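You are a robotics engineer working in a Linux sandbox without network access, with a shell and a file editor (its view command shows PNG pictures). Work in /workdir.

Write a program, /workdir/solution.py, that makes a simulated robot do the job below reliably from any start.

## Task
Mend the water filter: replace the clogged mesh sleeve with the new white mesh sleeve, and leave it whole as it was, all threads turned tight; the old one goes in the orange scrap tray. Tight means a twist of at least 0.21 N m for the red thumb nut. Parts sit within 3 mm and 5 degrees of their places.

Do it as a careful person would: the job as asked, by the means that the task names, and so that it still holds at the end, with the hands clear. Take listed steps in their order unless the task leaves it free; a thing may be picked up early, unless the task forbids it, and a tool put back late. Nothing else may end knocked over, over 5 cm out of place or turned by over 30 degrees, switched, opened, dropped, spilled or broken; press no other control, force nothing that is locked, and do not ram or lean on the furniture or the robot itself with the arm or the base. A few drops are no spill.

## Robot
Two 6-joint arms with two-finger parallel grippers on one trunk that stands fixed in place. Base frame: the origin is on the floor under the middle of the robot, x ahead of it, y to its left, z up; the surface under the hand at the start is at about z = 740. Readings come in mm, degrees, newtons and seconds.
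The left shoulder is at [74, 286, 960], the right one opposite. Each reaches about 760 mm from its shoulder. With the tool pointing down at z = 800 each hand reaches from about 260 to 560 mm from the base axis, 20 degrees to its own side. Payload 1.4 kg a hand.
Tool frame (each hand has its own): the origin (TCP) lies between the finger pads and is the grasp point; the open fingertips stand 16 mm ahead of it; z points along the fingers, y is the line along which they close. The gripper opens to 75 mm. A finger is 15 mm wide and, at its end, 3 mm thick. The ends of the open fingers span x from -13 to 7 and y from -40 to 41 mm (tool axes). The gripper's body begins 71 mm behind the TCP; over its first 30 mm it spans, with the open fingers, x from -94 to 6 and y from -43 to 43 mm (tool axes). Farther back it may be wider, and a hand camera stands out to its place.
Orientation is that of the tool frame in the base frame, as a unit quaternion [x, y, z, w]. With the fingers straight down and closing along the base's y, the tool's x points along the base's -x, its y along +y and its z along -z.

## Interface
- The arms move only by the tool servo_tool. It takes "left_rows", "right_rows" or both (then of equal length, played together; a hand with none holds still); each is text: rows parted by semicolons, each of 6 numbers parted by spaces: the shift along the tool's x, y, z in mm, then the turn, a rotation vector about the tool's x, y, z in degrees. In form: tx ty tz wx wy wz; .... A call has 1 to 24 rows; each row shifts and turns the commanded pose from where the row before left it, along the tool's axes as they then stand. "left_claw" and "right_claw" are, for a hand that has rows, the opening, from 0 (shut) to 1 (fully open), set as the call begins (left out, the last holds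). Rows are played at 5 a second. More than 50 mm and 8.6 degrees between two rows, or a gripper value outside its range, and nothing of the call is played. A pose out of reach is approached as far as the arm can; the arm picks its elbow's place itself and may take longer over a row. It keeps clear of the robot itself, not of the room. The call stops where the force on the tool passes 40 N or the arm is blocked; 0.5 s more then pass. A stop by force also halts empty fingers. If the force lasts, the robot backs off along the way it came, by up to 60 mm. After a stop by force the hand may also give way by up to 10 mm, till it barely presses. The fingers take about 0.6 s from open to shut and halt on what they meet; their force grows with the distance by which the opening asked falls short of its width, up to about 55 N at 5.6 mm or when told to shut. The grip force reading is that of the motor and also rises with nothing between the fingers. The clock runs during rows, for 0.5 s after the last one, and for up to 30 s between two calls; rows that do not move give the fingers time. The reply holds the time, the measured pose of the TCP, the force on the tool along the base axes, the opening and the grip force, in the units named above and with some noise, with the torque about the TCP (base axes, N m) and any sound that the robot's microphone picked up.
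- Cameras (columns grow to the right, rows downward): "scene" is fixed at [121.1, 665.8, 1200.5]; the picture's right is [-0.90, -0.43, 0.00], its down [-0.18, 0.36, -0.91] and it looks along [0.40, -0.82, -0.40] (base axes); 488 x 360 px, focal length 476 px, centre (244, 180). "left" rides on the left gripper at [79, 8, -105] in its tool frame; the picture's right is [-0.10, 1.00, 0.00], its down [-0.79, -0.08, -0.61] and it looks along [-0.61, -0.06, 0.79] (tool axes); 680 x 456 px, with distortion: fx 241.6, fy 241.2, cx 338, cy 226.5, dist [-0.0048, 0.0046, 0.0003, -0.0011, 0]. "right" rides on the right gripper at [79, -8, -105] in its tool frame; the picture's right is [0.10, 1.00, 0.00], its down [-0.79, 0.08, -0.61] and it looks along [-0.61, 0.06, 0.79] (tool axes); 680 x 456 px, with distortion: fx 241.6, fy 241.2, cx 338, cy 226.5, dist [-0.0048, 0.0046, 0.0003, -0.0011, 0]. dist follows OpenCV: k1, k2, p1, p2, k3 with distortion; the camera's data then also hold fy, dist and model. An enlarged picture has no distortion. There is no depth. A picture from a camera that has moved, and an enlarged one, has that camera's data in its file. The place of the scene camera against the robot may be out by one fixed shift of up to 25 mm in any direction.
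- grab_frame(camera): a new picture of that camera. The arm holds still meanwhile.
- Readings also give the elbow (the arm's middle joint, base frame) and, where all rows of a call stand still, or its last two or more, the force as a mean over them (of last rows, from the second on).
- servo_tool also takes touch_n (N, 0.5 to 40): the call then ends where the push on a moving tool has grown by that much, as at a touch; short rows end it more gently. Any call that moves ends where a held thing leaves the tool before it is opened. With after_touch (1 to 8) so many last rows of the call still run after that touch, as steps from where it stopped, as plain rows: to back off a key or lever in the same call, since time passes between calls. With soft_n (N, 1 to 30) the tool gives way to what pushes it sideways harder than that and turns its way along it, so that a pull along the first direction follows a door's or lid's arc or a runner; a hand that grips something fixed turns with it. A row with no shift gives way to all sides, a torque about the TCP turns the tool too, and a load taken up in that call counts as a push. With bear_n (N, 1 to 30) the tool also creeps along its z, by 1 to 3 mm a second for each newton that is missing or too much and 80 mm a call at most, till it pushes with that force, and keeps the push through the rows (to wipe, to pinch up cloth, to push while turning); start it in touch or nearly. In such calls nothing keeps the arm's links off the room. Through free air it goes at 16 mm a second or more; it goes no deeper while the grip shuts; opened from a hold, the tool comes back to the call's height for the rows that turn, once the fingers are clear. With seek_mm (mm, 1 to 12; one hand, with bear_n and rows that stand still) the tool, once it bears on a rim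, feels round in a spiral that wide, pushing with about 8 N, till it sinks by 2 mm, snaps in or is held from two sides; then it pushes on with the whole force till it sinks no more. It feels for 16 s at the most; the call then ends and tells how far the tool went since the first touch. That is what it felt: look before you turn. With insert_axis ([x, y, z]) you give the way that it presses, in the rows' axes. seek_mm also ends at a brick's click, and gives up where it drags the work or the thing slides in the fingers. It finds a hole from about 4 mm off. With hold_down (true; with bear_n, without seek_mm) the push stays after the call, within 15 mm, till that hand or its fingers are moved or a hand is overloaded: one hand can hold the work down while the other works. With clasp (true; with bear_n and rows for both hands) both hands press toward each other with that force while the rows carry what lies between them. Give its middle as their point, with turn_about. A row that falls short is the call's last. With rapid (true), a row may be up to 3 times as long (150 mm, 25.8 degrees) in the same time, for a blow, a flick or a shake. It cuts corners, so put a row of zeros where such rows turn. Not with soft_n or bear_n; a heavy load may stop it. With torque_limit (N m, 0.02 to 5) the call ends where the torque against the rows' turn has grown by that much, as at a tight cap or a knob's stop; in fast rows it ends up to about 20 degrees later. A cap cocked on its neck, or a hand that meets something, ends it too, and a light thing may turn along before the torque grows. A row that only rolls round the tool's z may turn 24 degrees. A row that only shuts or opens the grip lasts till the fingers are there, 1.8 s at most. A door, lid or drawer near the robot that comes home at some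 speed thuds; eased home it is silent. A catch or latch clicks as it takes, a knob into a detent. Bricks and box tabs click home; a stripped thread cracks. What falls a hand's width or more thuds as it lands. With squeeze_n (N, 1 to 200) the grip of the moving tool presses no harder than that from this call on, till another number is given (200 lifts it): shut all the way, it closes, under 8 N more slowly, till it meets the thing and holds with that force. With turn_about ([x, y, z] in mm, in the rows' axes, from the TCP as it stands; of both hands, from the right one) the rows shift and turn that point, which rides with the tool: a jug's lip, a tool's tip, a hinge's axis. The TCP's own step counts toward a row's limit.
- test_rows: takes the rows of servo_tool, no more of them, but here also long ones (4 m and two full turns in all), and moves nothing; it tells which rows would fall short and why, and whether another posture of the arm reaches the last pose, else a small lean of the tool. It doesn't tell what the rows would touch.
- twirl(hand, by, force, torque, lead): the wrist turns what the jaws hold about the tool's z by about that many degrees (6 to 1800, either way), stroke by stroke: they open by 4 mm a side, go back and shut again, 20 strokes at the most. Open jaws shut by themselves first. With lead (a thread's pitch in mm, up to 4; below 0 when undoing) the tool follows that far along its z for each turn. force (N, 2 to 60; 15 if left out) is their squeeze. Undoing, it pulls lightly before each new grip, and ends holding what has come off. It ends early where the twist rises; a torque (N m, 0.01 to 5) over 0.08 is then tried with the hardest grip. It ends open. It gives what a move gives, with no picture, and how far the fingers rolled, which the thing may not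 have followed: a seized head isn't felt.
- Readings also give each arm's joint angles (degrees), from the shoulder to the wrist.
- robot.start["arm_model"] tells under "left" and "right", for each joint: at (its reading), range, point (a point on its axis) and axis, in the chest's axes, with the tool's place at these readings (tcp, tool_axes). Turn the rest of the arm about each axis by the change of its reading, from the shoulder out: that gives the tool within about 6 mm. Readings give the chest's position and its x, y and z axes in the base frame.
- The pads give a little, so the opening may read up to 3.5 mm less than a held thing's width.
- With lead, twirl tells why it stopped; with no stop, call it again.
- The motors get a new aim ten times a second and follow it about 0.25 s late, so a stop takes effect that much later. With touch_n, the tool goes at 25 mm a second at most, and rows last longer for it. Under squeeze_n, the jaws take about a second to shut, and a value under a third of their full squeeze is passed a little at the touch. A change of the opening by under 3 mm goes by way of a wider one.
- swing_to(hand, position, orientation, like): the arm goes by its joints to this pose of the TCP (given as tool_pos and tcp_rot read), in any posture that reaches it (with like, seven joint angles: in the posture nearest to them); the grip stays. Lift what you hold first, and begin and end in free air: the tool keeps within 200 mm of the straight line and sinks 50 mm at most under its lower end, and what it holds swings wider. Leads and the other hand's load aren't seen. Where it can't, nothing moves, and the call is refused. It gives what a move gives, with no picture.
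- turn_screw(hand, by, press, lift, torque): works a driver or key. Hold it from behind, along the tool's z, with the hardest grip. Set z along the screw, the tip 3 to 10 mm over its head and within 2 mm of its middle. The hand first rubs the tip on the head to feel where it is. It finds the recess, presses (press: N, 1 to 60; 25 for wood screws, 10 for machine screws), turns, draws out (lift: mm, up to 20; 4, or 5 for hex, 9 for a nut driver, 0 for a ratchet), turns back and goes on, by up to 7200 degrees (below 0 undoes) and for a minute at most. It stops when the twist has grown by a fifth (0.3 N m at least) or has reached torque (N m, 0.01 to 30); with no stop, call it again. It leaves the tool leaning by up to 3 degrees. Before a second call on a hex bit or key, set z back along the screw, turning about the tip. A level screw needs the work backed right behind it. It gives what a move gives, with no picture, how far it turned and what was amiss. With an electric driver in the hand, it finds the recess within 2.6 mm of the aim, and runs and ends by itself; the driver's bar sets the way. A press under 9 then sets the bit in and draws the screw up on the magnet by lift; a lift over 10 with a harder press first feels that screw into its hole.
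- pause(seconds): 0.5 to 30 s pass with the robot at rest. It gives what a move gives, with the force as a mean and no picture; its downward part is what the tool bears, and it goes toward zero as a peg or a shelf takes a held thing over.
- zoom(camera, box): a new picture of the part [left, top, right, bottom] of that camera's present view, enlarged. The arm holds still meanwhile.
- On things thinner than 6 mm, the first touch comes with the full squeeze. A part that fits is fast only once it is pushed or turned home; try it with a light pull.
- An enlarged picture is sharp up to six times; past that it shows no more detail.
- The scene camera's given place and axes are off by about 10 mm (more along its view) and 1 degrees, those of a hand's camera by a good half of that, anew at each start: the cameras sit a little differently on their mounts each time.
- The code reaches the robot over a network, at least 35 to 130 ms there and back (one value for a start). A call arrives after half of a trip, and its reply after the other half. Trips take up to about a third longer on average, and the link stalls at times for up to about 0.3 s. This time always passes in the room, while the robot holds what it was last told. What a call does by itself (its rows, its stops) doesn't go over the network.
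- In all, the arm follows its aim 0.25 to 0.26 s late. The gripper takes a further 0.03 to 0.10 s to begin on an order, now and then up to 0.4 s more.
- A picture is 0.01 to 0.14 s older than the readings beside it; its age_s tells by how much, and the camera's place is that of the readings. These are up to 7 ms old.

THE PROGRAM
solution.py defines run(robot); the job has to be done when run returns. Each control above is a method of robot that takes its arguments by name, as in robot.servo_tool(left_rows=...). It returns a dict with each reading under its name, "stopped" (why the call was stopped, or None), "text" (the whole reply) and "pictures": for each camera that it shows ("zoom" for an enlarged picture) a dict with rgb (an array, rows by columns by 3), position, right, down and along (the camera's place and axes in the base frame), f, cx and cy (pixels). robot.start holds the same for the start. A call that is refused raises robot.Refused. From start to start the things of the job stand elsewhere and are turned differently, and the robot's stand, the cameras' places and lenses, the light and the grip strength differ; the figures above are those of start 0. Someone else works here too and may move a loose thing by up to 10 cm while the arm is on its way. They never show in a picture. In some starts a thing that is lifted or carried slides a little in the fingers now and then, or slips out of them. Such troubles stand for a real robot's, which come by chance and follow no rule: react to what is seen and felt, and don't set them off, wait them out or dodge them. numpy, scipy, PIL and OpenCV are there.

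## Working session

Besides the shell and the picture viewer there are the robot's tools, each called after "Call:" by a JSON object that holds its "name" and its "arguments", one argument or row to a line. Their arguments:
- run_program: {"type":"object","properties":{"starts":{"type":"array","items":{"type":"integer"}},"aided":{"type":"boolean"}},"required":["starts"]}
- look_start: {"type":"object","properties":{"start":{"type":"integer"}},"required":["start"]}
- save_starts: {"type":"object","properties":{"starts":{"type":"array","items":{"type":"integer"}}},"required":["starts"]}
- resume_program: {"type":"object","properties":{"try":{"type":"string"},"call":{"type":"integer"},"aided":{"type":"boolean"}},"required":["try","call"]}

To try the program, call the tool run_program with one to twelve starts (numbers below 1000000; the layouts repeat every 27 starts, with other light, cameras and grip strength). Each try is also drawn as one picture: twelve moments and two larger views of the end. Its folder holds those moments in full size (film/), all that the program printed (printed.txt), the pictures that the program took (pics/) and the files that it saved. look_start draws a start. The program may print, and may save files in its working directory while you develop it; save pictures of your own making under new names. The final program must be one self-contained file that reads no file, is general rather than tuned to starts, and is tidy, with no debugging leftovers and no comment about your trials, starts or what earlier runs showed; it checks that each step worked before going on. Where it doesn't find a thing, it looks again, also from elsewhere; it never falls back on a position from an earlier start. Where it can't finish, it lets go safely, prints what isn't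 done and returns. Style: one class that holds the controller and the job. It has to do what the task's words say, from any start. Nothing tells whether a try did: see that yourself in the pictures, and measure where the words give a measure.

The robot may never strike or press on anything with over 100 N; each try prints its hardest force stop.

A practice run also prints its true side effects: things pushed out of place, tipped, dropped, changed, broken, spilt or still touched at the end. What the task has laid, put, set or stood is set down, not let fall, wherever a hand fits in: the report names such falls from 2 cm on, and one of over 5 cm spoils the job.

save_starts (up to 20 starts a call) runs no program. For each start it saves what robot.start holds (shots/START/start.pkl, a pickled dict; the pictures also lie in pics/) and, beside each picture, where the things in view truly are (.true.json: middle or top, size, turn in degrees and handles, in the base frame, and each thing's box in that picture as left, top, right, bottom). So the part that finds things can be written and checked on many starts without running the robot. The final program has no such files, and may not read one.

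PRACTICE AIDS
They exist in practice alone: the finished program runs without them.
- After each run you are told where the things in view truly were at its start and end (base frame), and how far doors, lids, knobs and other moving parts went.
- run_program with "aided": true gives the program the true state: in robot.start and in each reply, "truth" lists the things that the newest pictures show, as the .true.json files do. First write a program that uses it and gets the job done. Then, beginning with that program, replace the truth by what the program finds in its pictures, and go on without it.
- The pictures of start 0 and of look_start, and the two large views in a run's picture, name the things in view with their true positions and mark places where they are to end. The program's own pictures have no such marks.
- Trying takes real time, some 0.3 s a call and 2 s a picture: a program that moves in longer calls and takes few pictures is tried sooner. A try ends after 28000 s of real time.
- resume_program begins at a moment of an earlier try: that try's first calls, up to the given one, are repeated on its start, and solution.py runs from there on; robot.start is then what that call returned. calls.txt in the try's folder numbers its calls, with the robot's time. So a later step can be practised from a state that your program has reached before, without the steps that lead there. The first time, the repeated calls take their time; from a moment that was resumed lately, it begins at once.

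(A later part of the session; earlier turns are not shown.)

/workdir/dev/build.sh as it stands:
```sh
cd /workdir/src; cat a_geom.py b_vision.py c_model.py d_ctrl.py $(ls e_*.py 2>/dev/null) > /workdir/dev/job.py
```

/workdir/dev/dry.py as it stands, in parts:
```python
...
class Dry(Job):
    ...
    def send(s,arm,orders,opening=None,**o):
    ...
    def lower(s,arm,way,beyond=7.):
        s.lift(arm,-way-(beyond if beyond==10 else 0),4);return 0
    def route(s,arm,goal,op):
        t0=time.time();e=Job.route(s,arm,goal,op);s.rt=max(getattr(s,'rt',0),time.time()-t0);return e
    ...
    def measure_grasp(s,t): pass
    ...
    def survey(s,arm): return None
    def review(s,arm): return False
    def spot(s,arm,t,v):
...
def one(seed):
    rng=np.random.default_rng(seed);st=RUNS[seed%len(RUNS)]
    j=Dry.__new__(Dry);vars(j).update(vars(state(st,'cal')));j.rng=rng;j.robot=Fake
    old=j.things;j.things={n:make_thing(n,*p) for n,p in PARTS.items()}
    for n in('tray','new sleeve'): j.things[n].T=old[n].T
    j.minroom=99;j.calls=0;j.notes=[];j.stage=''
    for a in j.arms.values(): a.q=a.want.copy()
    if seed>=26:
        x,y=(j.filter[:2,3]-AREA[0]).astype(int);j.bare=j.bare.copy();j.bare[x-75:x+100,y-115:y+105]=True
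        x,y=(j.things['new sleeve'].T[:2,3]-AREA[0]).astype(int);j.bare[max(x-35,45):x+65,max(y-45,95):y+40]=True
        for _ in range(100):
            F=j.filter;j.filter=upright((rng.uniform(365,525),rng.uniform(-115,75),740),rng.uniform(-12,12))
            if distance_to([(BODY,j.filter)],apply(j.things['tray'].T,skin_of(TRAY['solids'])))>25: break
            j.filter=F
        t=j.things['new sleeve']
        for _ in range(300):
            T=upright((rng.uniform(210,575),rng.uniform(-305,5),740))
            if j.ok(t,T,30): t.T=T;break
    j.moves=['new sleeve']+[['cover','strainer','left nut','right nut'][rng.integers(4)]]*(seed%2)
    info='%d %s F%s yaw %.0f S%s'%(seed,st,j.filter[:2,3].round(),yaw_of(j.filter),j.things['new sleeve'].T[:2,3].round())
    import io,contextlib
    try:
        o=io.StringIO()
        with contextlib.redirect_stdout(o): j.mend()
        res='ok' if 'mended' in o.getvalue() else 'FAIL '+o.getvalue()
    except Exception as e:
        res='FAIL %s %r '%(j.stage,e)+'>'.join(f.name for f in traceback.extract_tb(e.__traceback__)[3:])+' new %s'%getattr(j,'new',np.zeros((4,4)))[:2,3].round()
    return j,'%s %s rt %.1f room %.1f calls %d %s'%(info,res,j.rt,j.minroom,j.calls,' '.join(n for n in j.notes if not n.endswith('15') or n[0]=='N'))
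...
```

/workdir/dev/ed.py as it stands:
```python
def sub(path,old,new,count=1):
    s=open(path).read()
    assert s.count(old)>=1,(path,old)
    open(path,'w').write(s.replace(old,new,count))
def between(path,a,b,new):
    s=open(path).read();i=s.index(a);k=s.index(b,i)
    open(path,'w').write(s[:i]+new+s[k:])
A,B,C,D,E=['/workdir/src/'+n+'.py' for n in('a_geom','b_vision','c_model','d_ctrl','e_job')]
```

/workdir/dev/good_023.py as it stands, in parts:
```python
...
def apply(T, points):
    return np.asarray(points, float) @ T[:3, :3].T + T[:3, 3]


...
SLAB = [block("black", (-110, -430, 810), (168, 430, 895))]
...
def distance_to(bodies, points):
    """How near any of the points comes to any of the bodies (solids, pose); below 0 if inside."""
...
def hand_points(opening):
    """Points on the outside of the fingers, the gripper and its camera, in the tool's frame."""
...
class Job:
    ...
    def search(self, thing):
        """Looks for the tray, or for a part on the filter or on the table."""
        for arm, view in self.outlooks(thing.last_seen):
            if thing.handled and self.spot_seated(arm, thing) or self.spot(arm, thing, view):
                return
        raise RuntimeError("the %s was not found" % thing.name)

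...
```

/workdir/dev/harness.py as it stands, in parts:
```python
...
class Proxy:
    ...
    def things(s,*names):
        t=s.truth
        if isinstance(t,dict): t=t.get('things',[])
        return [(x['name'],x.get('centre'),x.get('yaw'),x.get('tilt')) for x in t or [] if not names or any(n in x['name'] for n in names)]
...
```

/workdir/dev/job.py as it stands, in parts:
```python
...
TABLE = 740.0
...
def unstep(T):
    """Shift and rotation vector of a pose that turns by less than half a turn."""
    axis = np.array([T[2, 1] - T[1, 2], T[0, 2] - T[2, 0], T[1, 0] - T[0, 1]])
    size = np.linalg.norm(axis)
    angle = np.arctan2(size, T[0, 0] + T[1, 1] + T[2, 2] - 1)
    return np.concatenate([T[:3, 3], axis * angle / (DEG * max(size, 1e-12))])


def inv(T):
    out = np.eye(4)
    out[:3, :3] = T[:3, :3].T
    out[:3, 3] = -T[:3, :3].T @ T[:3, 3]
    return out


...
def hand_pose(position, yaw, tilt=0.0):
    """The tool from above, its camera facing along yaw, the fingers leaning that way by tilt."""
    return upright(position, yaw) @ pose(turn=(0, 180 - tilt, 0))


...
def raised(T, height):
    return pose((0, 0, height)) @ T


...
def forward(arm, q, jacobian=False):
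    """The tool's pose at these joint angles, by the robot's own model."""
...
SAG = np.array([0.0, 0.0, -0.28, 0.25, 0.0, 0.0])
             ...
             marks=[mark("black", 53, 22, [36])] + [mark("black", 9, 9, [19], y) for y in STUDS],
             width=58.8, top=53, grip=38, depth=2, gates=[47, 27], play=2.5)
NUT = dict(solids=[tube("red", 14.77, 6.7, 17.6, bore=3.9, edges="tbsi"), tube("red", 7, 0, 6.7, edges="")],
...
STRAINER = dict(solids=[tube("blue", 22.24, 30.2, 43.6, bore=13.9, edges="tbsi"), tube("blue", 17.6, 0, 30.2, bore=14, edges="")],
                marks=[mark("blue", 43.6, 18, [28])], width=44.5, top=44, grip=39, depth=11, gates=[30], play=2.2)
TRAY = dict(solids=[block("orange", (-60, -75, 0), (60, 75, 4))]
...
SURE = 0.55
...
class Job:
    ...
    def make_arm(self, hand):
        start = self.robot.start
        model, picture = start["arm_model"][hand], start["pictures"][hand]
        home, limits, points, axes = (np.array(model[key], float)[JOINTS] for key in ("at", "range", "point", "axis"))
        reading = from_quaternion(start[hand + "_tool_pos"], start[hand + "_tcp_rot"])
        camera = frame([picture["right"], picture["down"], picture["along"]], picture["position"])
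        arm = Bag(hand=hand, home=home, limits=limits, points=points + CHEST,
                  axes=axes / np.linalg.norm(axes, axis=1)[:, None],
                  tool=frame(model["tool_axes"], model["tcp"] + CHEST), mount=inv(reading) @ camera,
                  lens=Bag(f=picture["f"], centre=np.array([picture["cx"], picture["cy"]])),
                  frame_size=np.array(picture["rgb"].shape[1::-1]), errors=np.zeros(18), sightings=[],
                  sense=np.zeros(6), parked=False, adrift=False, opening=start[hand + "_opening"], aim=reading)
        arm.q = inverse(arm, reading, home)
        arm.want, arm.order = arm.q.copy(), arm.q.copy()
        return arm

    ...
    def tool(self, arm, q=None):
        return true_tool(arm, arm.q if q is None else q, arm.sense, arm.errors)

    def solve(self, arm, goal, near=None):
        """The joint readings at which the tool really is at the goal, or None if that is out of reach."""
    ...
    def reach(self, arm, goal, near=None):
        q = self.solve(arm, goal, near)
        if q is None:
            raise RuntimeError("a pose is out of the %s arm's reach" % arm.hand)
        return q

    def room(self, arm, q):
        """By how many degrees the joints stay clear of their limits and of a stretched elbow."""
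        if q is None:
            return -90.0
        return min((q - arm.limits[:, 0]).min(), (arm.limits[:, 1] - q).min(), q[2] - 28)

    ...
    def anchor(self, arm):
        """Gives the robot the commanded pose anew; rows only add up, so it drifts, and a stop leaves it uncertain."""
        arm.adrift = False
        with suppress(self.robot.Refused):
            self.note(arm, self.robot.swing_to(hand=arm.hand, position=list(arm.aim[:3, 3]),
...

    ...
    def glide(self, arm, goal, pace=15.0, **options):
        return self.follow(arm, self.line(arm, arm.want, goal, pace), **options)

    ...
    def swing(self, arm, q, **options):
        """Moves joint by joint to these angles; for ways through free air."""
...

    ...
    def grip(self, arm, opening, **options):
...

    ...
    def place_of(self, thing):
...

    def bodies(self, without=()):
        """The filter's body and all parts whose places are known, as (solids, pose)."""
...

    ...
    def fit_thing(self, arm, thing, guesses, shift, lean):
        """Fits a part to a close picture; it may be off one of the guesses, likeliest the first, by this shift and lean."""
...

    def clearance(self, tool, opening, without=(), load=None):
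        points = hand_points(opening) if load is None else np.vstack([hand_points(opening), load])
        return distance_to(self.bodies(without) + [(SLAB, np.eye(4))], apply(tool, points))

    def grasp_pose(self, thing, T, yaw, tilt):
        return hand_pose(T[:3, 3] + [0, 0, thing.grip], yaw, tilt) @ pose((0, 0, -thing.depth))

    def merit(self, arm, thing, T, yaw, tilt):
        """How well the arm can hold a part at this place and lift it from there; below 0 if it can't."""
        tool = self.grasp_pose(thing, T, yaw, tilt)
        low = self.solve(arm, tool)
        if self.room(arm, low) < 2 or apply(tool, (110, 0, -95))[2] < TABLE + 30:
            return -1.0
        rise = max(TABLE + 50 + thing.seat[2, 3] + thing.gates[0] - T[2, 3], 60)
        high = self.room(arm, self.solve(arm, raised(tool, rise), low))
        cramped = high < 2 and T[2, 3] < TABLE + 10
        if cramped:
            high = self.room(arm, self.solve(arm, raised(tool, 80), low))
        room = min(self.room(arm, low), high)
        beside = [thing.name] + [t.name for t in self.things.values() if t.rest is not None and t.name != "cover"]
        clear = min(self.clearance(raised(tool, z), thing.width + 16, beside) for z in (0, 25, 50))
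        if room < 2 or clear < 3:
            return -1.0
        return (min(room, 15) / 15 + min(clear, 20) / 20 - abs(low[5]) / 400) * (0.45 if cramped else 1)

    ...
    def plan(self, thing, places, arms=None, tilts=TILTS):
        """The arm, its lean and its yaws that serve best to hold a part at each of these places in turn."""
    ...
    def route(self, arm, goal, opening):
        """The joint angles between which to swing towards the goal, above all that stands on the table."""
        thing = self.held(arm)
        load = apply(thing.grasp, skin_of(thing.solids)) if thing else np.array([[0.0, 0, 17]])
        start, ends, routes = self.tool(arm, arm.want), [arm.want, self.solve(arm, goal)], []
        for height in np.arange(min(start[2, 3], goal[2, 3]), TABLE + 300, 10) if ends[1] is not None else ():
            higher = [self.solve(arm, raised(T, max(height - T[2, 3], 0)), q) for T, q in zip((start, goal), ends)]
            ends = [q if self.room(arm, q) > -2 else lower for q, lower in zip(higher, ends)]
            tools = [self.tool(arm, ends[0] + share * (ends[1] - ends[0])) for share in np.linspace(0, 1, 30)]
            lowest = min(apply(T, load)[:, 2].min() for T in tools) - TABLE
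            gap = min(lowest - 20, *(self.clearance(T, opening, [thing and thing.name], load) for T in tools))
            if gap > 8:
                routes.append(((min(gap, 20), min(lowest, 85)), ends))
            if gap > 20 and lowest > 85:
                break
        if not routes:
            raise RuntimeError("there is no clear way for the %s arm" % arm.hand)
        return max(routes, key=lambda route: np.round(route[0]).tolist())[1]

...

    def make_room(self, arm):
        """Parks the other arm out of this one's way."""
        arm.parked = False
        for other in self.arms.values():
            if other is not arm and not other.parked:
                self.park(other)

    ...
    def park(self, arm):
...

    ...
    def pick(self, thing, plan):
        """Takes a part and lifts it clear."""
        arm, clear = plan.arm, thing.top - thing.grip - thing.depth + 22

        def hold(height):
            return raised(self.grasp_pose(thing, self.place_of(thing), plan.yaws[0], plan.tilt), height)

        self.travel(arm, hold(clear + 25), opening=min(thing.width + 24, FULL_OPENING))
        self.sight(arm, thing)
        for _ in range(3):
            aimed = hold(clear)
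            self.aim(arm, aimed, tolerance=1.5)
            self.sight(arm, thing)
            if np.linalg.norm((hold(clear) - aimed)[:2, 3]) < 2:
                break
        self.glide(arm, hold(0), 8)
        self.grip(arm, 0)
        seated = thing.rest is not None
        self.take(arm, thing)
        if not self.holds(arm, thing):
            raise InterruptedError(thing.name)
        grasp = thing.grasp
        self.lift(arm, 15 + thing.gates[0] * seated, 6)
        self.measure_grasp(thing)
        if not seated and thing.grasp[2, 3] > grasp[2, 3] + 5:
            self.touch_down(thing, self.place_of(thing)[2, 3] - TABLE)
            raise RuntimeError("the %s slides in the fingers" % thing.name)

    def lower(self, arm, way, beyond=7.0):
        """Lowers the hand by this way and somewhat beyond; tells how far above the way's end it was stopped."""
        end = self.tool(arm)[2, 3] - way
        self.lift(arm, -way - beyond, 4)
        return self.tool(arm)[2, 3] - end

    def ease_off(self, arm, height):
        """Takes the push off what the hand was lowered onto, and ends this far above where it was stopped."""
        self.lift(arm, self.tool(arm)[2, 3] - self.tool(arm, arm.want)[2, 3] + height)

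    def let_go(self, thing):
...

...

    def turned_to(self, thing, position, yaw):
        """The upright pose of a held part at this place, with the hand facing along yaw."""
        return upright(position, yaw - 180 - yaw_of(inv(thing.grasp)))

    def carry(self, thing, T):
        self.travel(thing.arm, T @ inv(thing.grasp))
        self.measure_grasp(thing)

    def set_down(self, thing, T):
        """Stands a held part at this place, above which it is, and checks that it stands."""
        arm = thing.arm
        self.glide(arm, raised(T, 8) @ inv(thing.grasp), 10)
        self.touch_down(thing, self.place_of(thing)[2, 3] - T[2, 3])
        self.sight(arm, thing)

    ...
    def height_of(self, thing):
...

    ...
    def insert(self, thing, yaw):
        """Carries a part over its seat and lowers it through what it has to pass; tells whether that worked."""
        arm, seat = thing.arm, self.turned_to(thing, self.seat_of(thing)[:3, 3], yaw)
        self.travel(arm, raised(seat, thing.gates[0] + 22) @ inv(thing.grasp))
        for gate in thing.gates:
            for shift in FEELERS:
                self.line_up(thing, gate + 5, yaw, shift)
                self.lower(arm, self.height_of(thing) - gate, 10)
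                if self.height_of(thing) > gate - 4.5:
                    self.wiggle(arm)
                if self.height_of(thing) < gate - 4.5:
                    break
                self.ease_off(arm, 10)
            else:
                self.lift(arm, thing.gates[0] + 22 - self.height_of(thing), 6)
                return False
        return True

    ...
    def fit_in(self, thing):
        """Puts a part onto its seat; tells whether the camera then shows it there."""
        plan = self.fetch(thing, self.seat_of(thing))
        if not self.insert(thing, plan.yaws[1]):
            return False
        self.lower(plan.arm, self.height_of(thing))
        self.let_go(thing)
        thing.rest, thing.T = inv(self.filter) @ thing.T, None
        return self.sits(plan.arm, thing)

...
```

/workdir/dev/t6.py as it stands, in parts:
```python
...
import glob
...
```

View /workdir/dev/m.png

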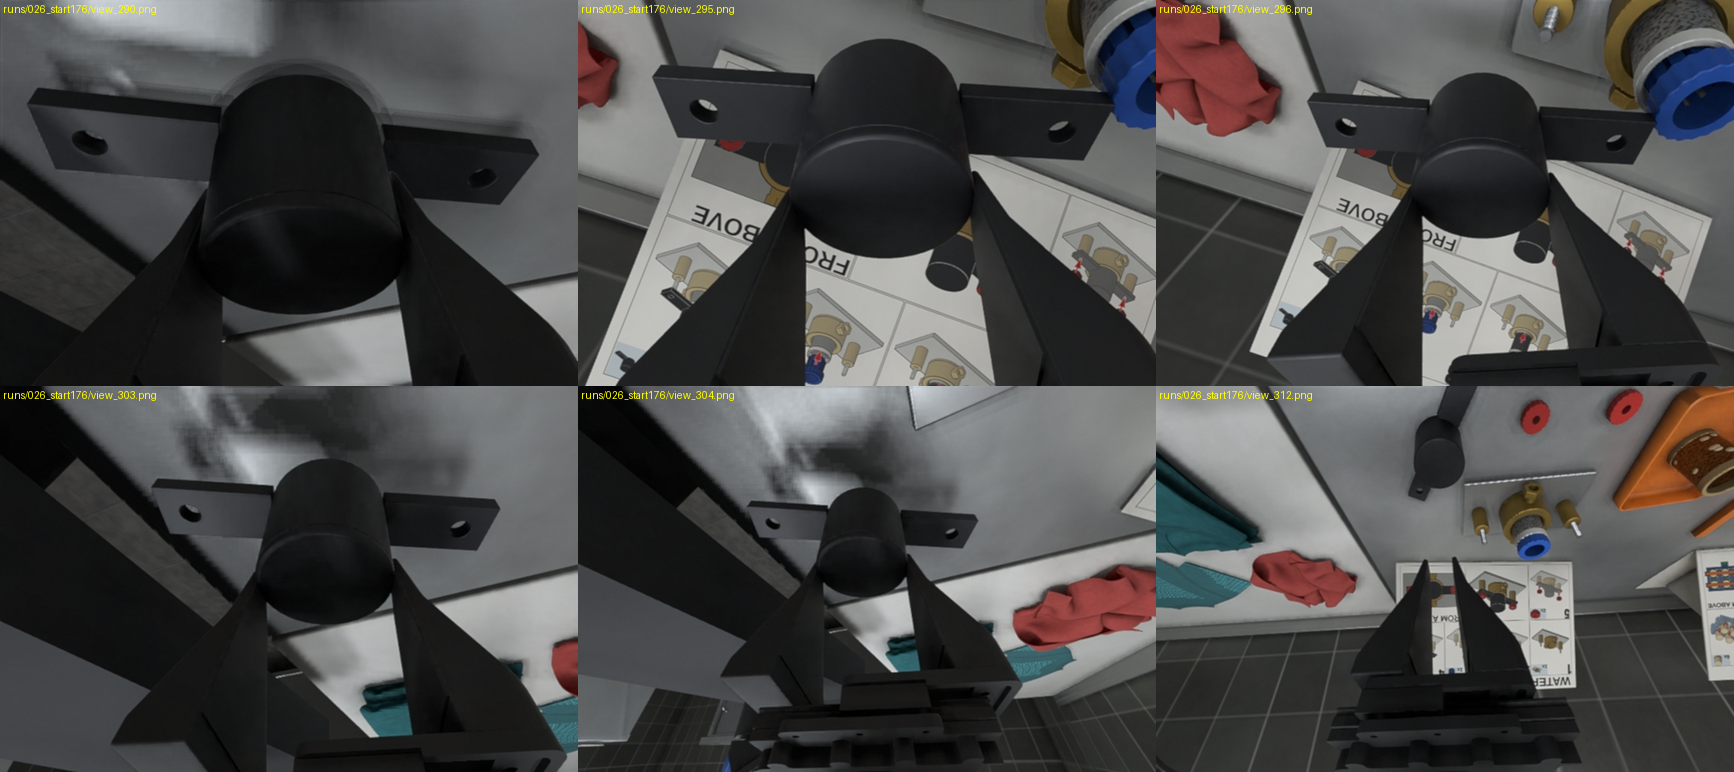

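View /workdir/runs/026_start176/film.png

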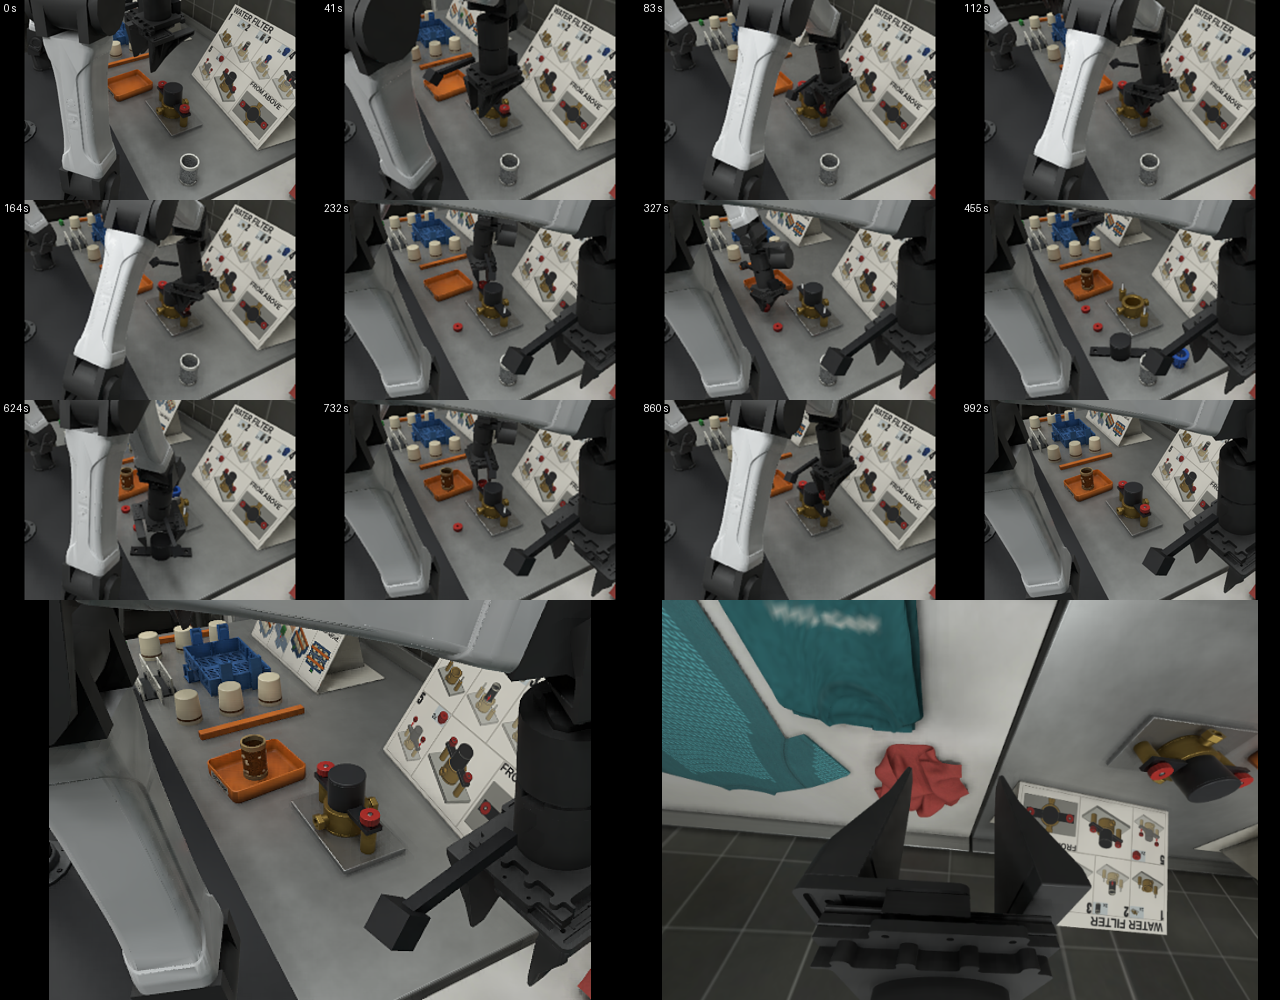

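```bash
cd /workdir; cat > solution.py <<'E'
import sys,traceback,re; sys.path.insert(0,'/workdir/dev')
from harness import *
def run(robot):
    j=Job(robot);arm=j.arms['left'];j.park(j.arms['right']);out=[];shown=0
    for opening in (75,30):
        j.grip(arm,opening);j.anchor(arm)
        for y,yaw,tilt,z in product((-60,60,160,230,300),range(-180,180,30),(15,-15,35),(765,785,830)):
            if opening==30 and (tilt!=15 or z!=785): continue
            xs=np.arange(350,190,-8);qs=[j.solve(arm,hand_pose((x,y,z),yaw,tilt)) for x in xs]
            ok=[j.room(arm,q)>0 for q in qs]
            if sum(ok)<4: continue
            a=ok.index(True);b=a
            while b<len(ok) and ok[b]: b+=1
            xs,qs=xs[a:b],qs[a:b];high=j.solve(arm,hand_pose((xs[0],y,z+60),yaw,tilt),qs[0])
            if high is None: high=qs[0]
            path=[arm.order+s*(high-arm.order) for s in(.25,.5,.75,1)]+qs;T=arm.aim;rows=[]
            for q in path:
                N=forward(arm,q);rows.append(' '.join('%.3f'%v for v in unstep(inv(T)@N)));T=N
            try: r=robot.test_rows(left_rows=';'.join(rows))['text']
            except robot.Refused as e: r='REFUSED %s'%e
            if 'body' in r and shown<3 or len(out)<2: print(y,yaw,tilt,z,r[:700]);shown+='body' in r
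            out.append((opening,y,yaw,tilt,z,xs,qs,r))
    pickle.dump((arm,out),open('probe.pkl','wb'));print(len(out))
E
```

```text
(no output)
```

Call:
{"name": "run_program", "arguments": {
  "starts": [0],
  "aided": true
}}

```text
start 0: the program ran to its end; ended at 99 s after 405 calls; force stops 0; side effects: none; picture: runs/027_start0/film.png
truly, at the start (base frame, mm): 
truly, at the end (base frame, mm): 
-60 -180 15 765 left hand would fall short: row 5, 6, 7, 8, 9, 10 (row 5: the arm would meet the robot's body; short by 19.0 mm and 0.0 degrees; no clear posture reaches the last pose from here)
-60 -180 15 785 left hand would fall short: row 6, 7, 8, 9, 10 (row 6: the arm would meet the robot's body; short by 7.0 mm and 0.0 degrees; no clear posture reaches the last pose from here)
-60 -180 -15 765 left hand would fall short: row 11, 12, 13, 14, 15, 16, 17, 18, 19, 20, 21 (row 11: the arm would meet the robot's body; short by 4.0 mm and 0.0 degrees; no clear posture reaches the last pose from here)
400
```

```bash
cd /workdir; cp dev/good_023.py solution.py; cat > dev/t22.py <<'E'
import re
from harness import *
arm,out=pickle.load(open('/workdir/runs/027_start0/probe.pkl','rb'))
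D=[]
for opening,y,yaw,tilt,z,xs,qs,r in out:
    m=re.search(r'short: row ([\d, ]+) \((.*)',r)
    if not m: D.append((opening,y,yaw,tilt,z,None,xs,qs));continue
    rows=[int(v) for v in m[1].split(',')]
    if 'body' not in m[2] or rows[0]<=5: 
        if 'body' not in m[2]: print('other',y,yaw,tilt,z,rows[:3],m[2][:60])
        continue
    k=rows[0]-5;s=float(re.search(r'short by ([\d.]+)',r)[1])
    D.append((opening,y,yaw,tilt,z,xs[k]+min(s,8),xs,qs))
pickle.dump((arm,D),open('probe2.pkl','wb'))
import collections
tab=collections.defaultdict(dict)
for opening,y,yaw,tilt,z,x,xs,qs in D:
    if x is not None:
        d=distance_to([(SLAB,np.eye(4))],apply(hand_pose((x,y,z),yaw,tilt),hand_points(opening)))
        tab[(opening,tilt,z,yaw)][y]='%d:%d(%d)'%(y,x,d)
    else: tab[(opening,tilt,z,yaw)][y]='%d:<%d'%(y,xs[-1])
for k in sorted(tab): print(k,' '.join(tab[k].values()))
E
cd dev; python3 t22.py
```

```text
other -60 -150 35 830 [4, 24] row 4: joint 4 at its end (1 is at the shoulder); short by 6
other -60 -120 -15 830 [4, 16, 17] row 4: joint 4 at its end (1 is at the shoulder); short by 4
other -60 -90 -15 765 [4, 16, 17] row 4: joint 4 at its end (1 is at the shoulder); short by 5
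other -60 0 -15 765 [4] row 4: joint 4 at its end (1 is at the shoulder); short by 2
(30, 15, 785, -180) -60:237(-4)
(30, 15, 785, -150) -60:246(-10) 60:246(-10) 160:246(-10)
(30, 15, 785, -120) -60:234(-14) 60:234(-14) 160:234(-14) 230:234(-14)
(30, 15, 785, -90) -60:205(-13) 60:205(-13) 160:205(-13) 230:205(-13) 300:205(-13)
(30, 15, 785, -60) -60:210(-38) 60:210(-38) 160:210(-38) 230:210(-38) 300:210(-28)
(30, 15, 785, -30) -60:204(-38) 60:204(-38) 160:212(-38) 230:214(-38) 300:211(-38)
(30, 15, 785, 0) -60:<198 60:<198 160:<198 230:230(-38) 300:234(-38)
(30, 15, 785, 30) -60:204(-38) 60:204(-38) 160:204(-38) 230:204(-38) 300:222(-38)
(30, 15, 785, 60) -60:<294 60:<222 160:211(-38) 230:211(-38) 300:211(-38)
(30, 15, 785, 90) 230:206(-12) 300:206(-12)
(75, -15, 765, -180) -60:282(-3)
(75, -15, 765, -150) -60:286(-9) 60:286(-9) 160:286(-9) 230:289(-6)
(75, -15, 765, -120) -60:270(0) 60:270(0) 160:270(0) 230:270(0) 300:270(0)
(75, -15, 765, -90) 60:228(-3) 160:228(-3) 230:228(-3) 300:228(-3)
(75, -15, 765, -60) -60:214(-9) 60:214(-9) 160:214(-9) 230:214(-9) 300:214(-9)
(75, -15, 765, -30) -60:<198 60:<198 160:<198 230:<198 300:<198
(75, -15, 765, 0) 60:<198 160:<198 230:<198 300:<198
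(75, -15, 765, 30) -60:<198 60:<198 160:<198 230:<198 300:<198
(75, -15, 765, 60) -60:214(-9) 60:214(-9) 160:214(-9) 230:214(-9) 300:214(-9)
(75, -15, 765, 90) 160:228(-3) 230:228(-3) 300:228(-3)
(75, -15, 765, 120) 300:270(0)
(75, -15, 785, -180) -60:278(-7)
(75, -15, 785, -150) -60:286(-9) 60:286(-9) 160:286(-9) 230:289(-6)
(75, -15, 785, -120) -60:270(0) 60:270(0) 160:270(0) 230:270(0) 300:270(0)
(75, -15, 785, -90) -60:228(-5) 60:228(-5) 160:228(-5) 230:228(-5) 300:228(-5)
(75, -15, 785, -60) -60:214(-7) 60:214(-7) 160:214(-7) 230:214(-7) 300:214(-7)
(75, -15, 785, -30) -60:<198 60:<198 160:<198 230:<198 300:<198
(75, -15, 785, 0) -60:<198 60:<198 160:<198 230:<198 300:<198
(75, -15, 785, 30) -60:<198 60:<198 160:<198 230:<198 300:<198
(75, -15, 785, 60) -60:214(-7) 60:214(-7) 160:214(-7) 230:214(-7) 300:214(-7)
(75, -15, 785, 90) 160:228(-5) 230:228(-5) 300:228(-5)
(75, -15, 785, 120) 300:270(0)
(75, -15, 830, -180) -60:268(-7) 60:262(-13)
(75, -15, 830, -150) -60:284(-2) 60:284(-2) 160:284(-2) 230:284(-2)
(75, -15, 830, -120) 60:269(3) 160:269(3) 230:269(3) 300:269(3)
(75, -15, 830, -90) -60:226(-7) 60:226(-7) 160:226(-7) 230:226(-7) 300:226(-7)
(75, -15, 830, -60) -60:206(-15) 60:206(-15) 160:206(-15) 230:206(-15) 300:206(-15)
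(75, -15, 830, -30) -60:<198 60:<198 160:<198 230:<198 300:<198
(75, -15, 830, 0) -60:<198 60:<198 160:<198 230:<198 300:<198
(75, -15, 830, 30) -60:<198 60:<198 160:<198 230:<198 300:<198
(75, -15, 830, 60) -60:<206 60:206(-15) 160:206(-15) 230:206(-15) 300:206(-15)
(75, -15, 830, 90) 160:226(-7) 230:226(-7) 300:226(-7)
(75, -15, 830, 120) 300:269(3)
(75, 15, 765, -150) -60:261(4) 60:261(4) 160:261(4)
(75, 15, 765, -120) -60:254(2) 60:254(2) 160:254(2) 230:254(2)
(75, 15, 765, -90) -60:228(-5) 60:228(-5) 160:228(-5) 230:228(-5) 300:228(-5)
(75, 15, 765, -60) -60:229(-23) 60:229(-23) 160:229(-23) 230:229(-23) 300:229(-18)
(75, 15, 765, -30) -60:277(-23) 60:277(-23) 160:277(-23) 230:277(-23) 300:277(-23)
(75, 15, 765, 0) -60:294(-16) 60:294(-16) 160:294(-16) 230:294(-16) 300:294(-16)
(75, 15, 765, 30) -60:283(-20) 60:283(-20) 160:283(-20) 230:283(-20) 300:283(-20)
(75, 15, 765, 60) -60:<294 60:245(-15) 160:245(-15) 230:245(-15) 300:245(-15)
(75, 15, 765, 90) 230:228(-5) 300:228(-5)
(75, 15, 785, -180) -60:237(-4)
(75, 15, 785, -150) -60:259(2) 60:259(2) 160:258(1)
(75, 15, 785, -120) -60:253(1) 60:253(1) 160:253(1) 230:253(1)
(75, 15, 785, -90) -60:228(-5) 60:228(-5) 160:228(-5) 230:228(-5) 300:228(-5)
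(75, 15, 785, -60) -60:229(-25) 60:229(-25) 160:229(-25) 230:229(-25) 300:229(-25)
(75, 15, 785, -30) -60:214(-38) 60:214(-38) 160:214(-38) 230:214(-38) 300:214(-38)
(75, 15, 785, 0) -60:<198 60:<198 160:<198 230:230(-38) 300:234(-38)
(75, 15, 785, 30) -60:214(-38) 60:214(-38) 160:214(-38) 230:214(-38) 300:222(-38)
(75, 15, 785, 60) -60:<294 60:229(-25) 160:229(-25) 230:229(-25) 300:229(-25)
(75, 15, 785, 90) 230:228(-5) 300:228(-5)
(75, 15, 830, -180) -60:<198
(75, 15, 830, -150) -60:214(-10) 60:214(-10) 160:214(-10)
(75, 15, 830, -120) -60:220(-10) 60:220(-10) 160:220(-10) 230:220(-10)
(75, 15, 830, -90) -60:217(-16) 60:217(-16) 160:217(-16) 230:217(-16) 300:217(-16)
(75, 15, 830, -60) -60:214(-20) 60:214(-20) 160:214(-20) 230:214(-20) 300:214(-20)
(75, 15, 830, -30) -60:202(-15) 60:202(-15) 160:202(-15) 230:228(-1) 300:202(-15)
(75, 15, 830, 0) -60:<198 60:<198 160:<198 230:213(-1) 300:246(-1)
(75, 15, 830, 30) -60:202(-15) 60:202(-15) 160:202(-15) 230:203(-14) 300:210(-7)
(75, 15, 830, 60) -60:<294 60:<222 160:217(-17) 230:217(-17) 300:217(-17)
(75, 15, 830, 90) 230:217(-16) 300:217(-16)
(75, 35, 765, -150) -60:230(3) 60:230(3)
(75, 35, 765, -120) -60:238(0) 60:238(0) 160:238(0)
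(75, 35, 765, -90) -60:228(-5) 60:228(-5) 160:228(-5) 230:228(-5) 300:228(-5)
(75, 35, 765, -60) -60:238(-17) 60:238(-17) 160:238(-17) 230:238(-17) 300:241(-14)
(75, 35, 765, -30) -60:298(-6) 60:298(-6) 160:299(-6) 230:298(-6) 300:298(-6)
(75, 35, 765, 0) -60:318(-6) 60:318(-6) 160:318(-6) 230:318(-6) 300:318(-6)
(75, 35, 765, 30) -60:307(-6) 60:307(-6) 160:307(-6) 230:307(-6) 300:307(-6)
(75, 35, 765, 60) 60:<310 160:259(-6) 230:258(-6) 300:259(-6)
(75, 35, 765, 90) 300:228(-5)
(75, 35, 785, -150) -60:218(-7) 60:218(-7)
(75, 35, 785, -120) -60:229(-9) 60:229(-9) 160:229(-9)
(75, 35, 785, -90) -60:228(-5) 60:228(-5) 160:228(-5) 230:228(-5) 300:228(-5)
(75, 35, 785, -60) -60:238(-26) 60:238(-26) 160:238(-26) 230:238(-26) 300:241(-14)
(75, 35, 785, -30) -60:298(-26) 60:298(-26) 160:298(-26) 230:298(-26) 300:298(-26)
(75, 35, 785, 0) -60:318(-20) 60:318(-20) 160:318(-20) 230:318(-20) 300:318(-20)
(75, 35, 785, 30) -60:307(-20) 60:307(-20) 160:307(-20) 230:307(-20) 300:307(-20)
(75, 35, 785, 60) 60:<310 160:259(-14) 230:258(-15) 300:259(-14)
(75, 35, 785, 90) 300:228(-5)
(75, 35, 830, -150) 60:203(-7)
(75, 35, 830, -120) -60:212(-10) 60:212(-10) 160:212(-10)
(75, 35, 830, -90) -60:220(-13) 60:220(-13) 160:220(-13) 230:220(-13) 300:220(-13)
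(75, 35, 830, -60) -60:225(-34) 60:226(-34) 160:226(-34) 230:226(-34) 300:226(-17)
(75, 35, 830, -30) -60:214(-34) 60:214(-34) 160:237(-34) 230:237(-34) 300:230(-34)
(75, 35, 830, 0) -60:<198 60:<198 160:<198 230:257(-34) 300:257(-34)
(75, 35, 830, 30) -60:214(-34) 60:214(-34) 160:214(-34) 230:214(-34) 300:245(-34)
(75, 35, 830, 60) 60:<310 160:<238 230:222(-34) 300:226(-34)
(75, 35, 830, 90) 300:220(-13)
```

```bash
cd /workdir; PYTHONPATH=dev python3 - <<'E'
from ed import *
between(E,'    def clearance(self','    def grasp_pose(','''    def clearance(self, arm, q, opening, without=(), load=None, lifts=(0,)):
        """How far the hand and its load stay from the things and from the robot's body, lifted by each of these ways."""
        points = hand_points(opening) if load is None else np.vstack([hand_points(opening), load])
        in_room, on_robot = (np.vstack([apply(raised(T, z), points) for z in lifts])
                             for T in (self.tool(arm, q), forward(arm, q)))
        return min(distance_to(self.bodies(without), in_room), distance_to([(SLAB, np.eye(4))], on_robot) - 7)

''')
sub(E,'''        clear = min(self.clearance(raised(tool, z), thing.width + 16, beside) for z in (0, 25, 50))
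''','''        clear = self.clearance(arm, low, thing.width + 16, beside, lifts=(0, 25, 50))
''')
sub(E,'''        if self.room(arm, low) < 2 or apply(tool, (110, 0, -95))[2] < TABLE + 30:
            return -1.0
''','''        if self.room(arm, low) < 2 or apply(tool, (110, 0, -95))[2] < TABLE + 30:
            return -1.0
        if any(np.abs(low - q).max() < 10 for q in arm.barred):
            return -1.0
''')
sub(D,'''errors=np.zeros(18), sightings=[],
                  sense=np.zeros(6), parked''','''errors=np.zeros(18), sightings=[],
                  barred=[], sense=np.zeros(6), parked''')
between(E,'''            tools = [self.tool(arm, ends[0] + share''','''    def make_room(''','''            way = np.linspace(*ends, 30)
            lowest = min(apply(self.tool(arm, q), load)[:, 2].min() for q in way) - TABLE
            gap = min(self.clearance(arm, q, opening, [thing and thing.name], load) for q in way)
            if gap > 4 and lowest > 28:
                routes.append(((min(gap, lowest - 20, wanted), min(lowest, 85)), ends))
            if gap > wanted and lowest > 85:
                break
        if not routes:
            raise RuntimeError("there is no clear way for the %s arm" % arm.hand)
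        return max(routes, key=lambda route: np.round(route[0]).tolist())[1]

    def pass_over(self, arm, goal, **options):
        """Goes up and over to above the goal."""
        self.make_room(arm)
        start, end = self.route(arm, goal, max(arm.opening, options.get("opening", 0)))
        if self.tool(arm, start)[2, 3] > self.tool(arm, arm.want)[2, 3] + 1:
            self.glide(arm, self.tool(arm, start), 25, rest=0)
        self.swing(arm, end, **options)
        self.anchor(arm)

    def travel(self, arm, goal, **options):
        self.pass_over(arm, goal, **options)
        if self.tool(arm, arm.want)[2, 3] > goal[2, 3] + 1:
            self.glide(arm, goal, 25)

    def descend(self, arm, goal, pace):
        """Goes down to the goal; if the arm is held up on the way, it comes back and shuns that posture from then on."""
        above, q = self.tool(arm, arm.want), self.reach(arm, goal, arm.want)
        if not self.glide(arm, goal, pace):
            arm.barred.append(q)
            self.glide(arm, above, pace)
            raise RuntimeError("the %s hand is held up on its way down" % arm.hand)

''')
sub(E,'''        start, ends, routes = self.tool(arm, arm.want), [arm.want, self.solve(arm, goal)], []
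''','''        wanted = 40 if thing else 20
        start, ends, routes = self.tool(arm, arm.want), [arm.want, self.solve(arm, goal)], []
''')
sub(E,'''        self.glide(arm, hold(0), 8)
        self.grip(arm, 0)
''','''        self.descend(arm, hold(0), 8)
        # Joints that still lean into their friction would sink as the fingers meet the part.
        self.send(arm, [arm.want + SAG] * 4, 0)
''')
sub(E,'''            raise RuntimeError("the %s slides in the fingers" % thing.name)
''','''            raise RuntimeError("the %s slides in the fingers" % thing.name)
        if seated and thing.name == "strainer" and self.drags_sleeve(thing):
            self.settle(thing)
            raise RuntimeError("the sleeve comes up with the strainer")

    def drags_sleeve(self, thing):
        """Tells whether the sleeve has come up with a part that was lifted out of it."""
        sleeve = self.things["new sleeve" if self.things["old sleeve"].rest is None else "old sleeve"]
        place, height = self.place_of(sleeve), self.height_of(thing)
        fit = self.fit_thing(thing.arm, sleeve, [place, raised(place, height)], 3, 2)
        return fit.share > SURE and fit.place[2, 3] > place[2, 3] + height / 2
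''')
sub(E,'''    def turned_to(self''','''    def settle(self, thing):
        """Lowers a held part onto its seat and lets go of it there."""
        self.lower(thing.arm, self.height_of(thing))
        self.let_go(thing)
        thing.rest, thing.T = inv(self.filter) @ thing.T, None

    def turned_to(self''')
sub(E,'''        self.lower(plan.arm, self.height_of(thing))
        self.let_go(thing)
        thing.rest, thing.T = inv(self.filter) @ thing.T, None
        return self.sits''','''        self.settle(thing)
        return self.sits''')
sub(E,'''        self.travel(thing.arm, T @ inv(thing.grasp))
        self.measure_grasp(thing)
''','''        """Takes a held part to above this place."""
        self.pass_over(thing.arm, T @ inv(thing.grasp))
        self.measure_grasp(thing)
''')
sub(E,'''        self.glide(arm, raised(T, 8) @ inv(thing.grasp), 10)
''','''        self.descend(arm, raised(T, 8) @ inv(thing.grasp), 12)
''')
sub(E,'''        self.travel(arm, raised(seat, thing.gates[0] + 22) @ inv(thing.grasp))''','''        self.pass_over(arm, raised(seat, thing.gates[0] + 22) @ inv(thing.grasp))''')
sub(C,'width=58.8, top=53, grip=38, depth=2','width=58.8, top=53, grip=34, depth=2')
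sub(C,'width=44.5, top=44, grip=39, depth=11','width=44.5, top=44, grip=39, depth=12')
sub('/workdir/dev/dry.py',"    for a in j.arms.values(): a.q=a.want.copy()","    for a in j.arms.values(): a.q=a.want.copy();a.barred=[]")
sub('/workdir/dev/dry.py',"    def review(s,arm)","    def drags_sleeve(s,t): return False\n    def review(s,arm)")
E
bash dev/build.sh; cd dev; (OMP_NUM_THREADS=1 python3 dry.py 0 13 > d1.txt &  OMP_NUM_THREADS=1 python3 dry.py 13 26 > d2.txt; wait); cut -c1-200 d1.txt d2.txt
```

```text
Still running in the background as job /tmp/bash_jobs.1000/c8abd1b6e1b6 (pid 7436).
```

```bash
cd /workdir/dev; cut -c1-200 d1.txt d2.txt
```

```text
0 020_start19 F[385.  15.] yaw 0 S[ 272. -123.] ok rt 2.6 room -0.3 calls 212 new s:r-10 Nl15:220 Nr15:225
1 020_start1 F[446.  44.] yaw -2 S[ 431. -123.] ok rt 1.3 room 2.8 calls 214 new s:l25 new s:r25 Nl15:220 Nr15:225
2 020_start5 F[ 437. -106.] yaw -0 S[577. -68.] ok rt 1.6 room 3.6 calls 208 old s:l25 new s:r35 new s:l25 Nr15:225 Nr15:225
3 020_start14 F[385.   8.] yaw -2 S[ 290. -226.] ok rt 1.8 room -2.5 calls 217 Nl15:220 Nr15:220
4 020_start15 F[ 491. -112.] yaw -1 S[ 372. -153.] ok rt 1.5 room 1.7 calls 208 old s:l35 Nr15:200 Nr15:225
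5 020_start16 F[385.  19.] yaw -3 S[492. -79.] ok rt 2.0 room 1.0 calls 214 new s:r25 Nl15:220 Nr15:225
6 020_start17 F[442.  57.] yaw -4 S[ 377. -117.] ok rt 1.5 room 3.9 calls 208 new s:l25 new s:r25 Nl15:220 Nr15:225
7 020_start18 F[389. -31.] yaw 2 S[ 364. -212.] ok rt 2.8 room -0.6 calls 216 Nl15:220 Nr15:220
8 020_start22 F[484.  69.] yaw 3 S[ 403. -123.] ok rt 1.6 room 5.2 calls 215 new s:l25 new s:l35 Nl15:220 right:r22 Nr22:155
9 020_start23 F[454. -70.] yaw 3 S[ 530. -238.] ok rt 1.7 room 3.1 calls 217 Nl15:225 Nr15:220
10 020_start24 F[384. -47.] yaw -4 S[ 322. -239.] ok rt 2.2 room 2.1 calls 213 Nl15:220 Nr15:220
11 020_start25 F[440.  64.] yaw 0 S[305. -44.] ok rt 1.8 room -2.3 calls 214 new s:l-10 cover:l25 Nl15:220 Nr15:220
12 017_start0 F[ 516. -107.] yaw 3 S[ 415. -204.] ok rt 1.7 room -0.4 calls 226 old s:l35 Nr15:195 Nr15:220
13 017_start2 F[ 493. -113.] yaw 2 S[ 518. -295.] ok rt 1.7 room 3.0 calls 218 old s:l35 Nr15:160 Nr15:220
14 017_start12 F[483.  70.] yaw 2 S[ 423. -106.] ok rt 1.3 room 6.5 calls 220 new s:l25 new s:r35 Nl15:220 right:l22 Nl22:125
15 017_start20 F[496.  52.] yaw -2 S[ 477. -190.] ok rt 1.5 room 2.6 calls 220 new s:r35 new s:r35 Nl15:220 right:r22 right:r22 Nr22:155
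16 017_start3 F[376.  65.] yaw 3 S[241. -46.] ok rt 2.1 room -2.0 calls 209 new s:l-10 cover:l25 Nl15:225 Nr15:225
17 017_start10 F[380. -82.] yaw -2 S[216. -52.] ok rt 1.8 room 3.7 calls 211 old s:l25 new s:r-10 Nr15:225 Nr15:225
18 017_start7 F[ 398. -108.] yaw 4 S[ 434. -294.] ok rt 2.6 room 3.8 calls 203 Nr15:220 Nr15:225
19 017_start26 F[443.  -6.] yaw -2 S[ 297. -195.] ok rt 1.6 room 5.8 calls 214 Nl15:220 Nr15:220
20 018_start4 F[445.  -9.] yaw -1 S[ 498. -162.] ok rt 1.4 room 2.7 calls 210 Nl15:225 Nr15:220
21 018_start6 F[388. -37.] yaw 2 S[ 262. -211.] ok rt 2.1 room -1.2 calls 220 new s:r-10 Nl15:220 Nr15:225
22 018_start8 F[435. -23.] yaw -2 S[ 354. -191.] ok rt 1.6 room 3.8 calls 211 old s:l25 Nl15:220 Nr15:225
23 018_start9 F[444.  91.] yaw -0 S[ 457. -104.] ok rt 2.2 room 2.8 calls 210 new s:l25 new s:l35 cover:l35 Nl15:225 Nl15:225
24 018_start11 F[453. -47.] yaw -1 S[ 480. -230.] ok rt 2.4 room 1.8 calls 211 old s:l25 Nl15:225 Nr15:225
25 018_start13 F[ 453. -124.] yaw 0 S[ 321. -182.] ok rt 1.5 room 3.2 calls 213 old s:l25 Nr15:225 Nr15:225
```

```bash
cd /workdir; ls; ls dev runs | head -150; wc -l src/*.py dev/job.py solution.py
```

```text
dev
pics
runs
shots
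solution.py
src
src_v1
src_v2
src_v3
src_v4
src_v5
src_v6
src_v7
start0
dev:
__pycache__
ana.py
ba.py
build.sh
cal1.pkl
cal1.py
cal2.py
cal3.py
d0.txt
d1.py
d1.txt
d2.py
d2.txt
d3.py
dims.py
dry.py
ed.py
end0.png
end1.png
endm.py
eng.py
fing.py
fit1.py
fric.py
good_023.py
harness.py
job.py
job_old.py
kin.py
lay.py
lg.py
lg2.py
lib0.py
m.png
m2.png
m_scene0.png
m_scene1.png
mont.py
ov.py
probe2.pkl
scan.py
sol_dev.py
sol_drop.py
sur.py
t1.py
t10.py
t11.py
t12.py
t13.py
t14.py
t15.py
t16.py
t17.py
t18.py
t2.py
t20.py
t21.py
t22.py
t3.py
t4.py
t5.py
t6.py
t7.py
t8.py
t9.py
zm.py

runs:
001_start0
004_start1
005_start16
006_start18
007_start14
007_start16
008_start14
009_start14
010_start14
011_start14
012_start1
012_start14
012_start16
012_start5
013_start1
013_start14
013_start16
013_start5
014_start1
015_start1
016_start5
017_start0
017_start10
017_start12
017_start2
017_start20
017_start26
017_start3
017_start7
018_start11
018_start13
018_start27
018_start29
018_start30
018_start37
018_start39
018_start4
018_start47
018_start6
018_start8
018_start9
019_start100
019_start102
020_start1
020_start14
020_start15
020_start16
020_start17
020_start18
020_start19
020_start22
020_start23
020_start24
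020_start25
020_start5
021_start103
021_start104
021_start105
021_start106
021_start109
021_start113
021_start122
021_start123
021_start124
021_start125
021_start126
021_start127
022_start135
022_start136
022_start137
022_start138
022_start139
022_start140
022_start141
022_start142
022_start143
022_start144
022_start145
022_start146
023_start147
023_start148
   121 src/a_geom.py
   270 src/b_vision.py
    64 src/c_model.py
   315 src/d_ctrl.py
   827 src/e_job.py
  1597 dev/job.py
  1532 solution.py
  4726 total
```

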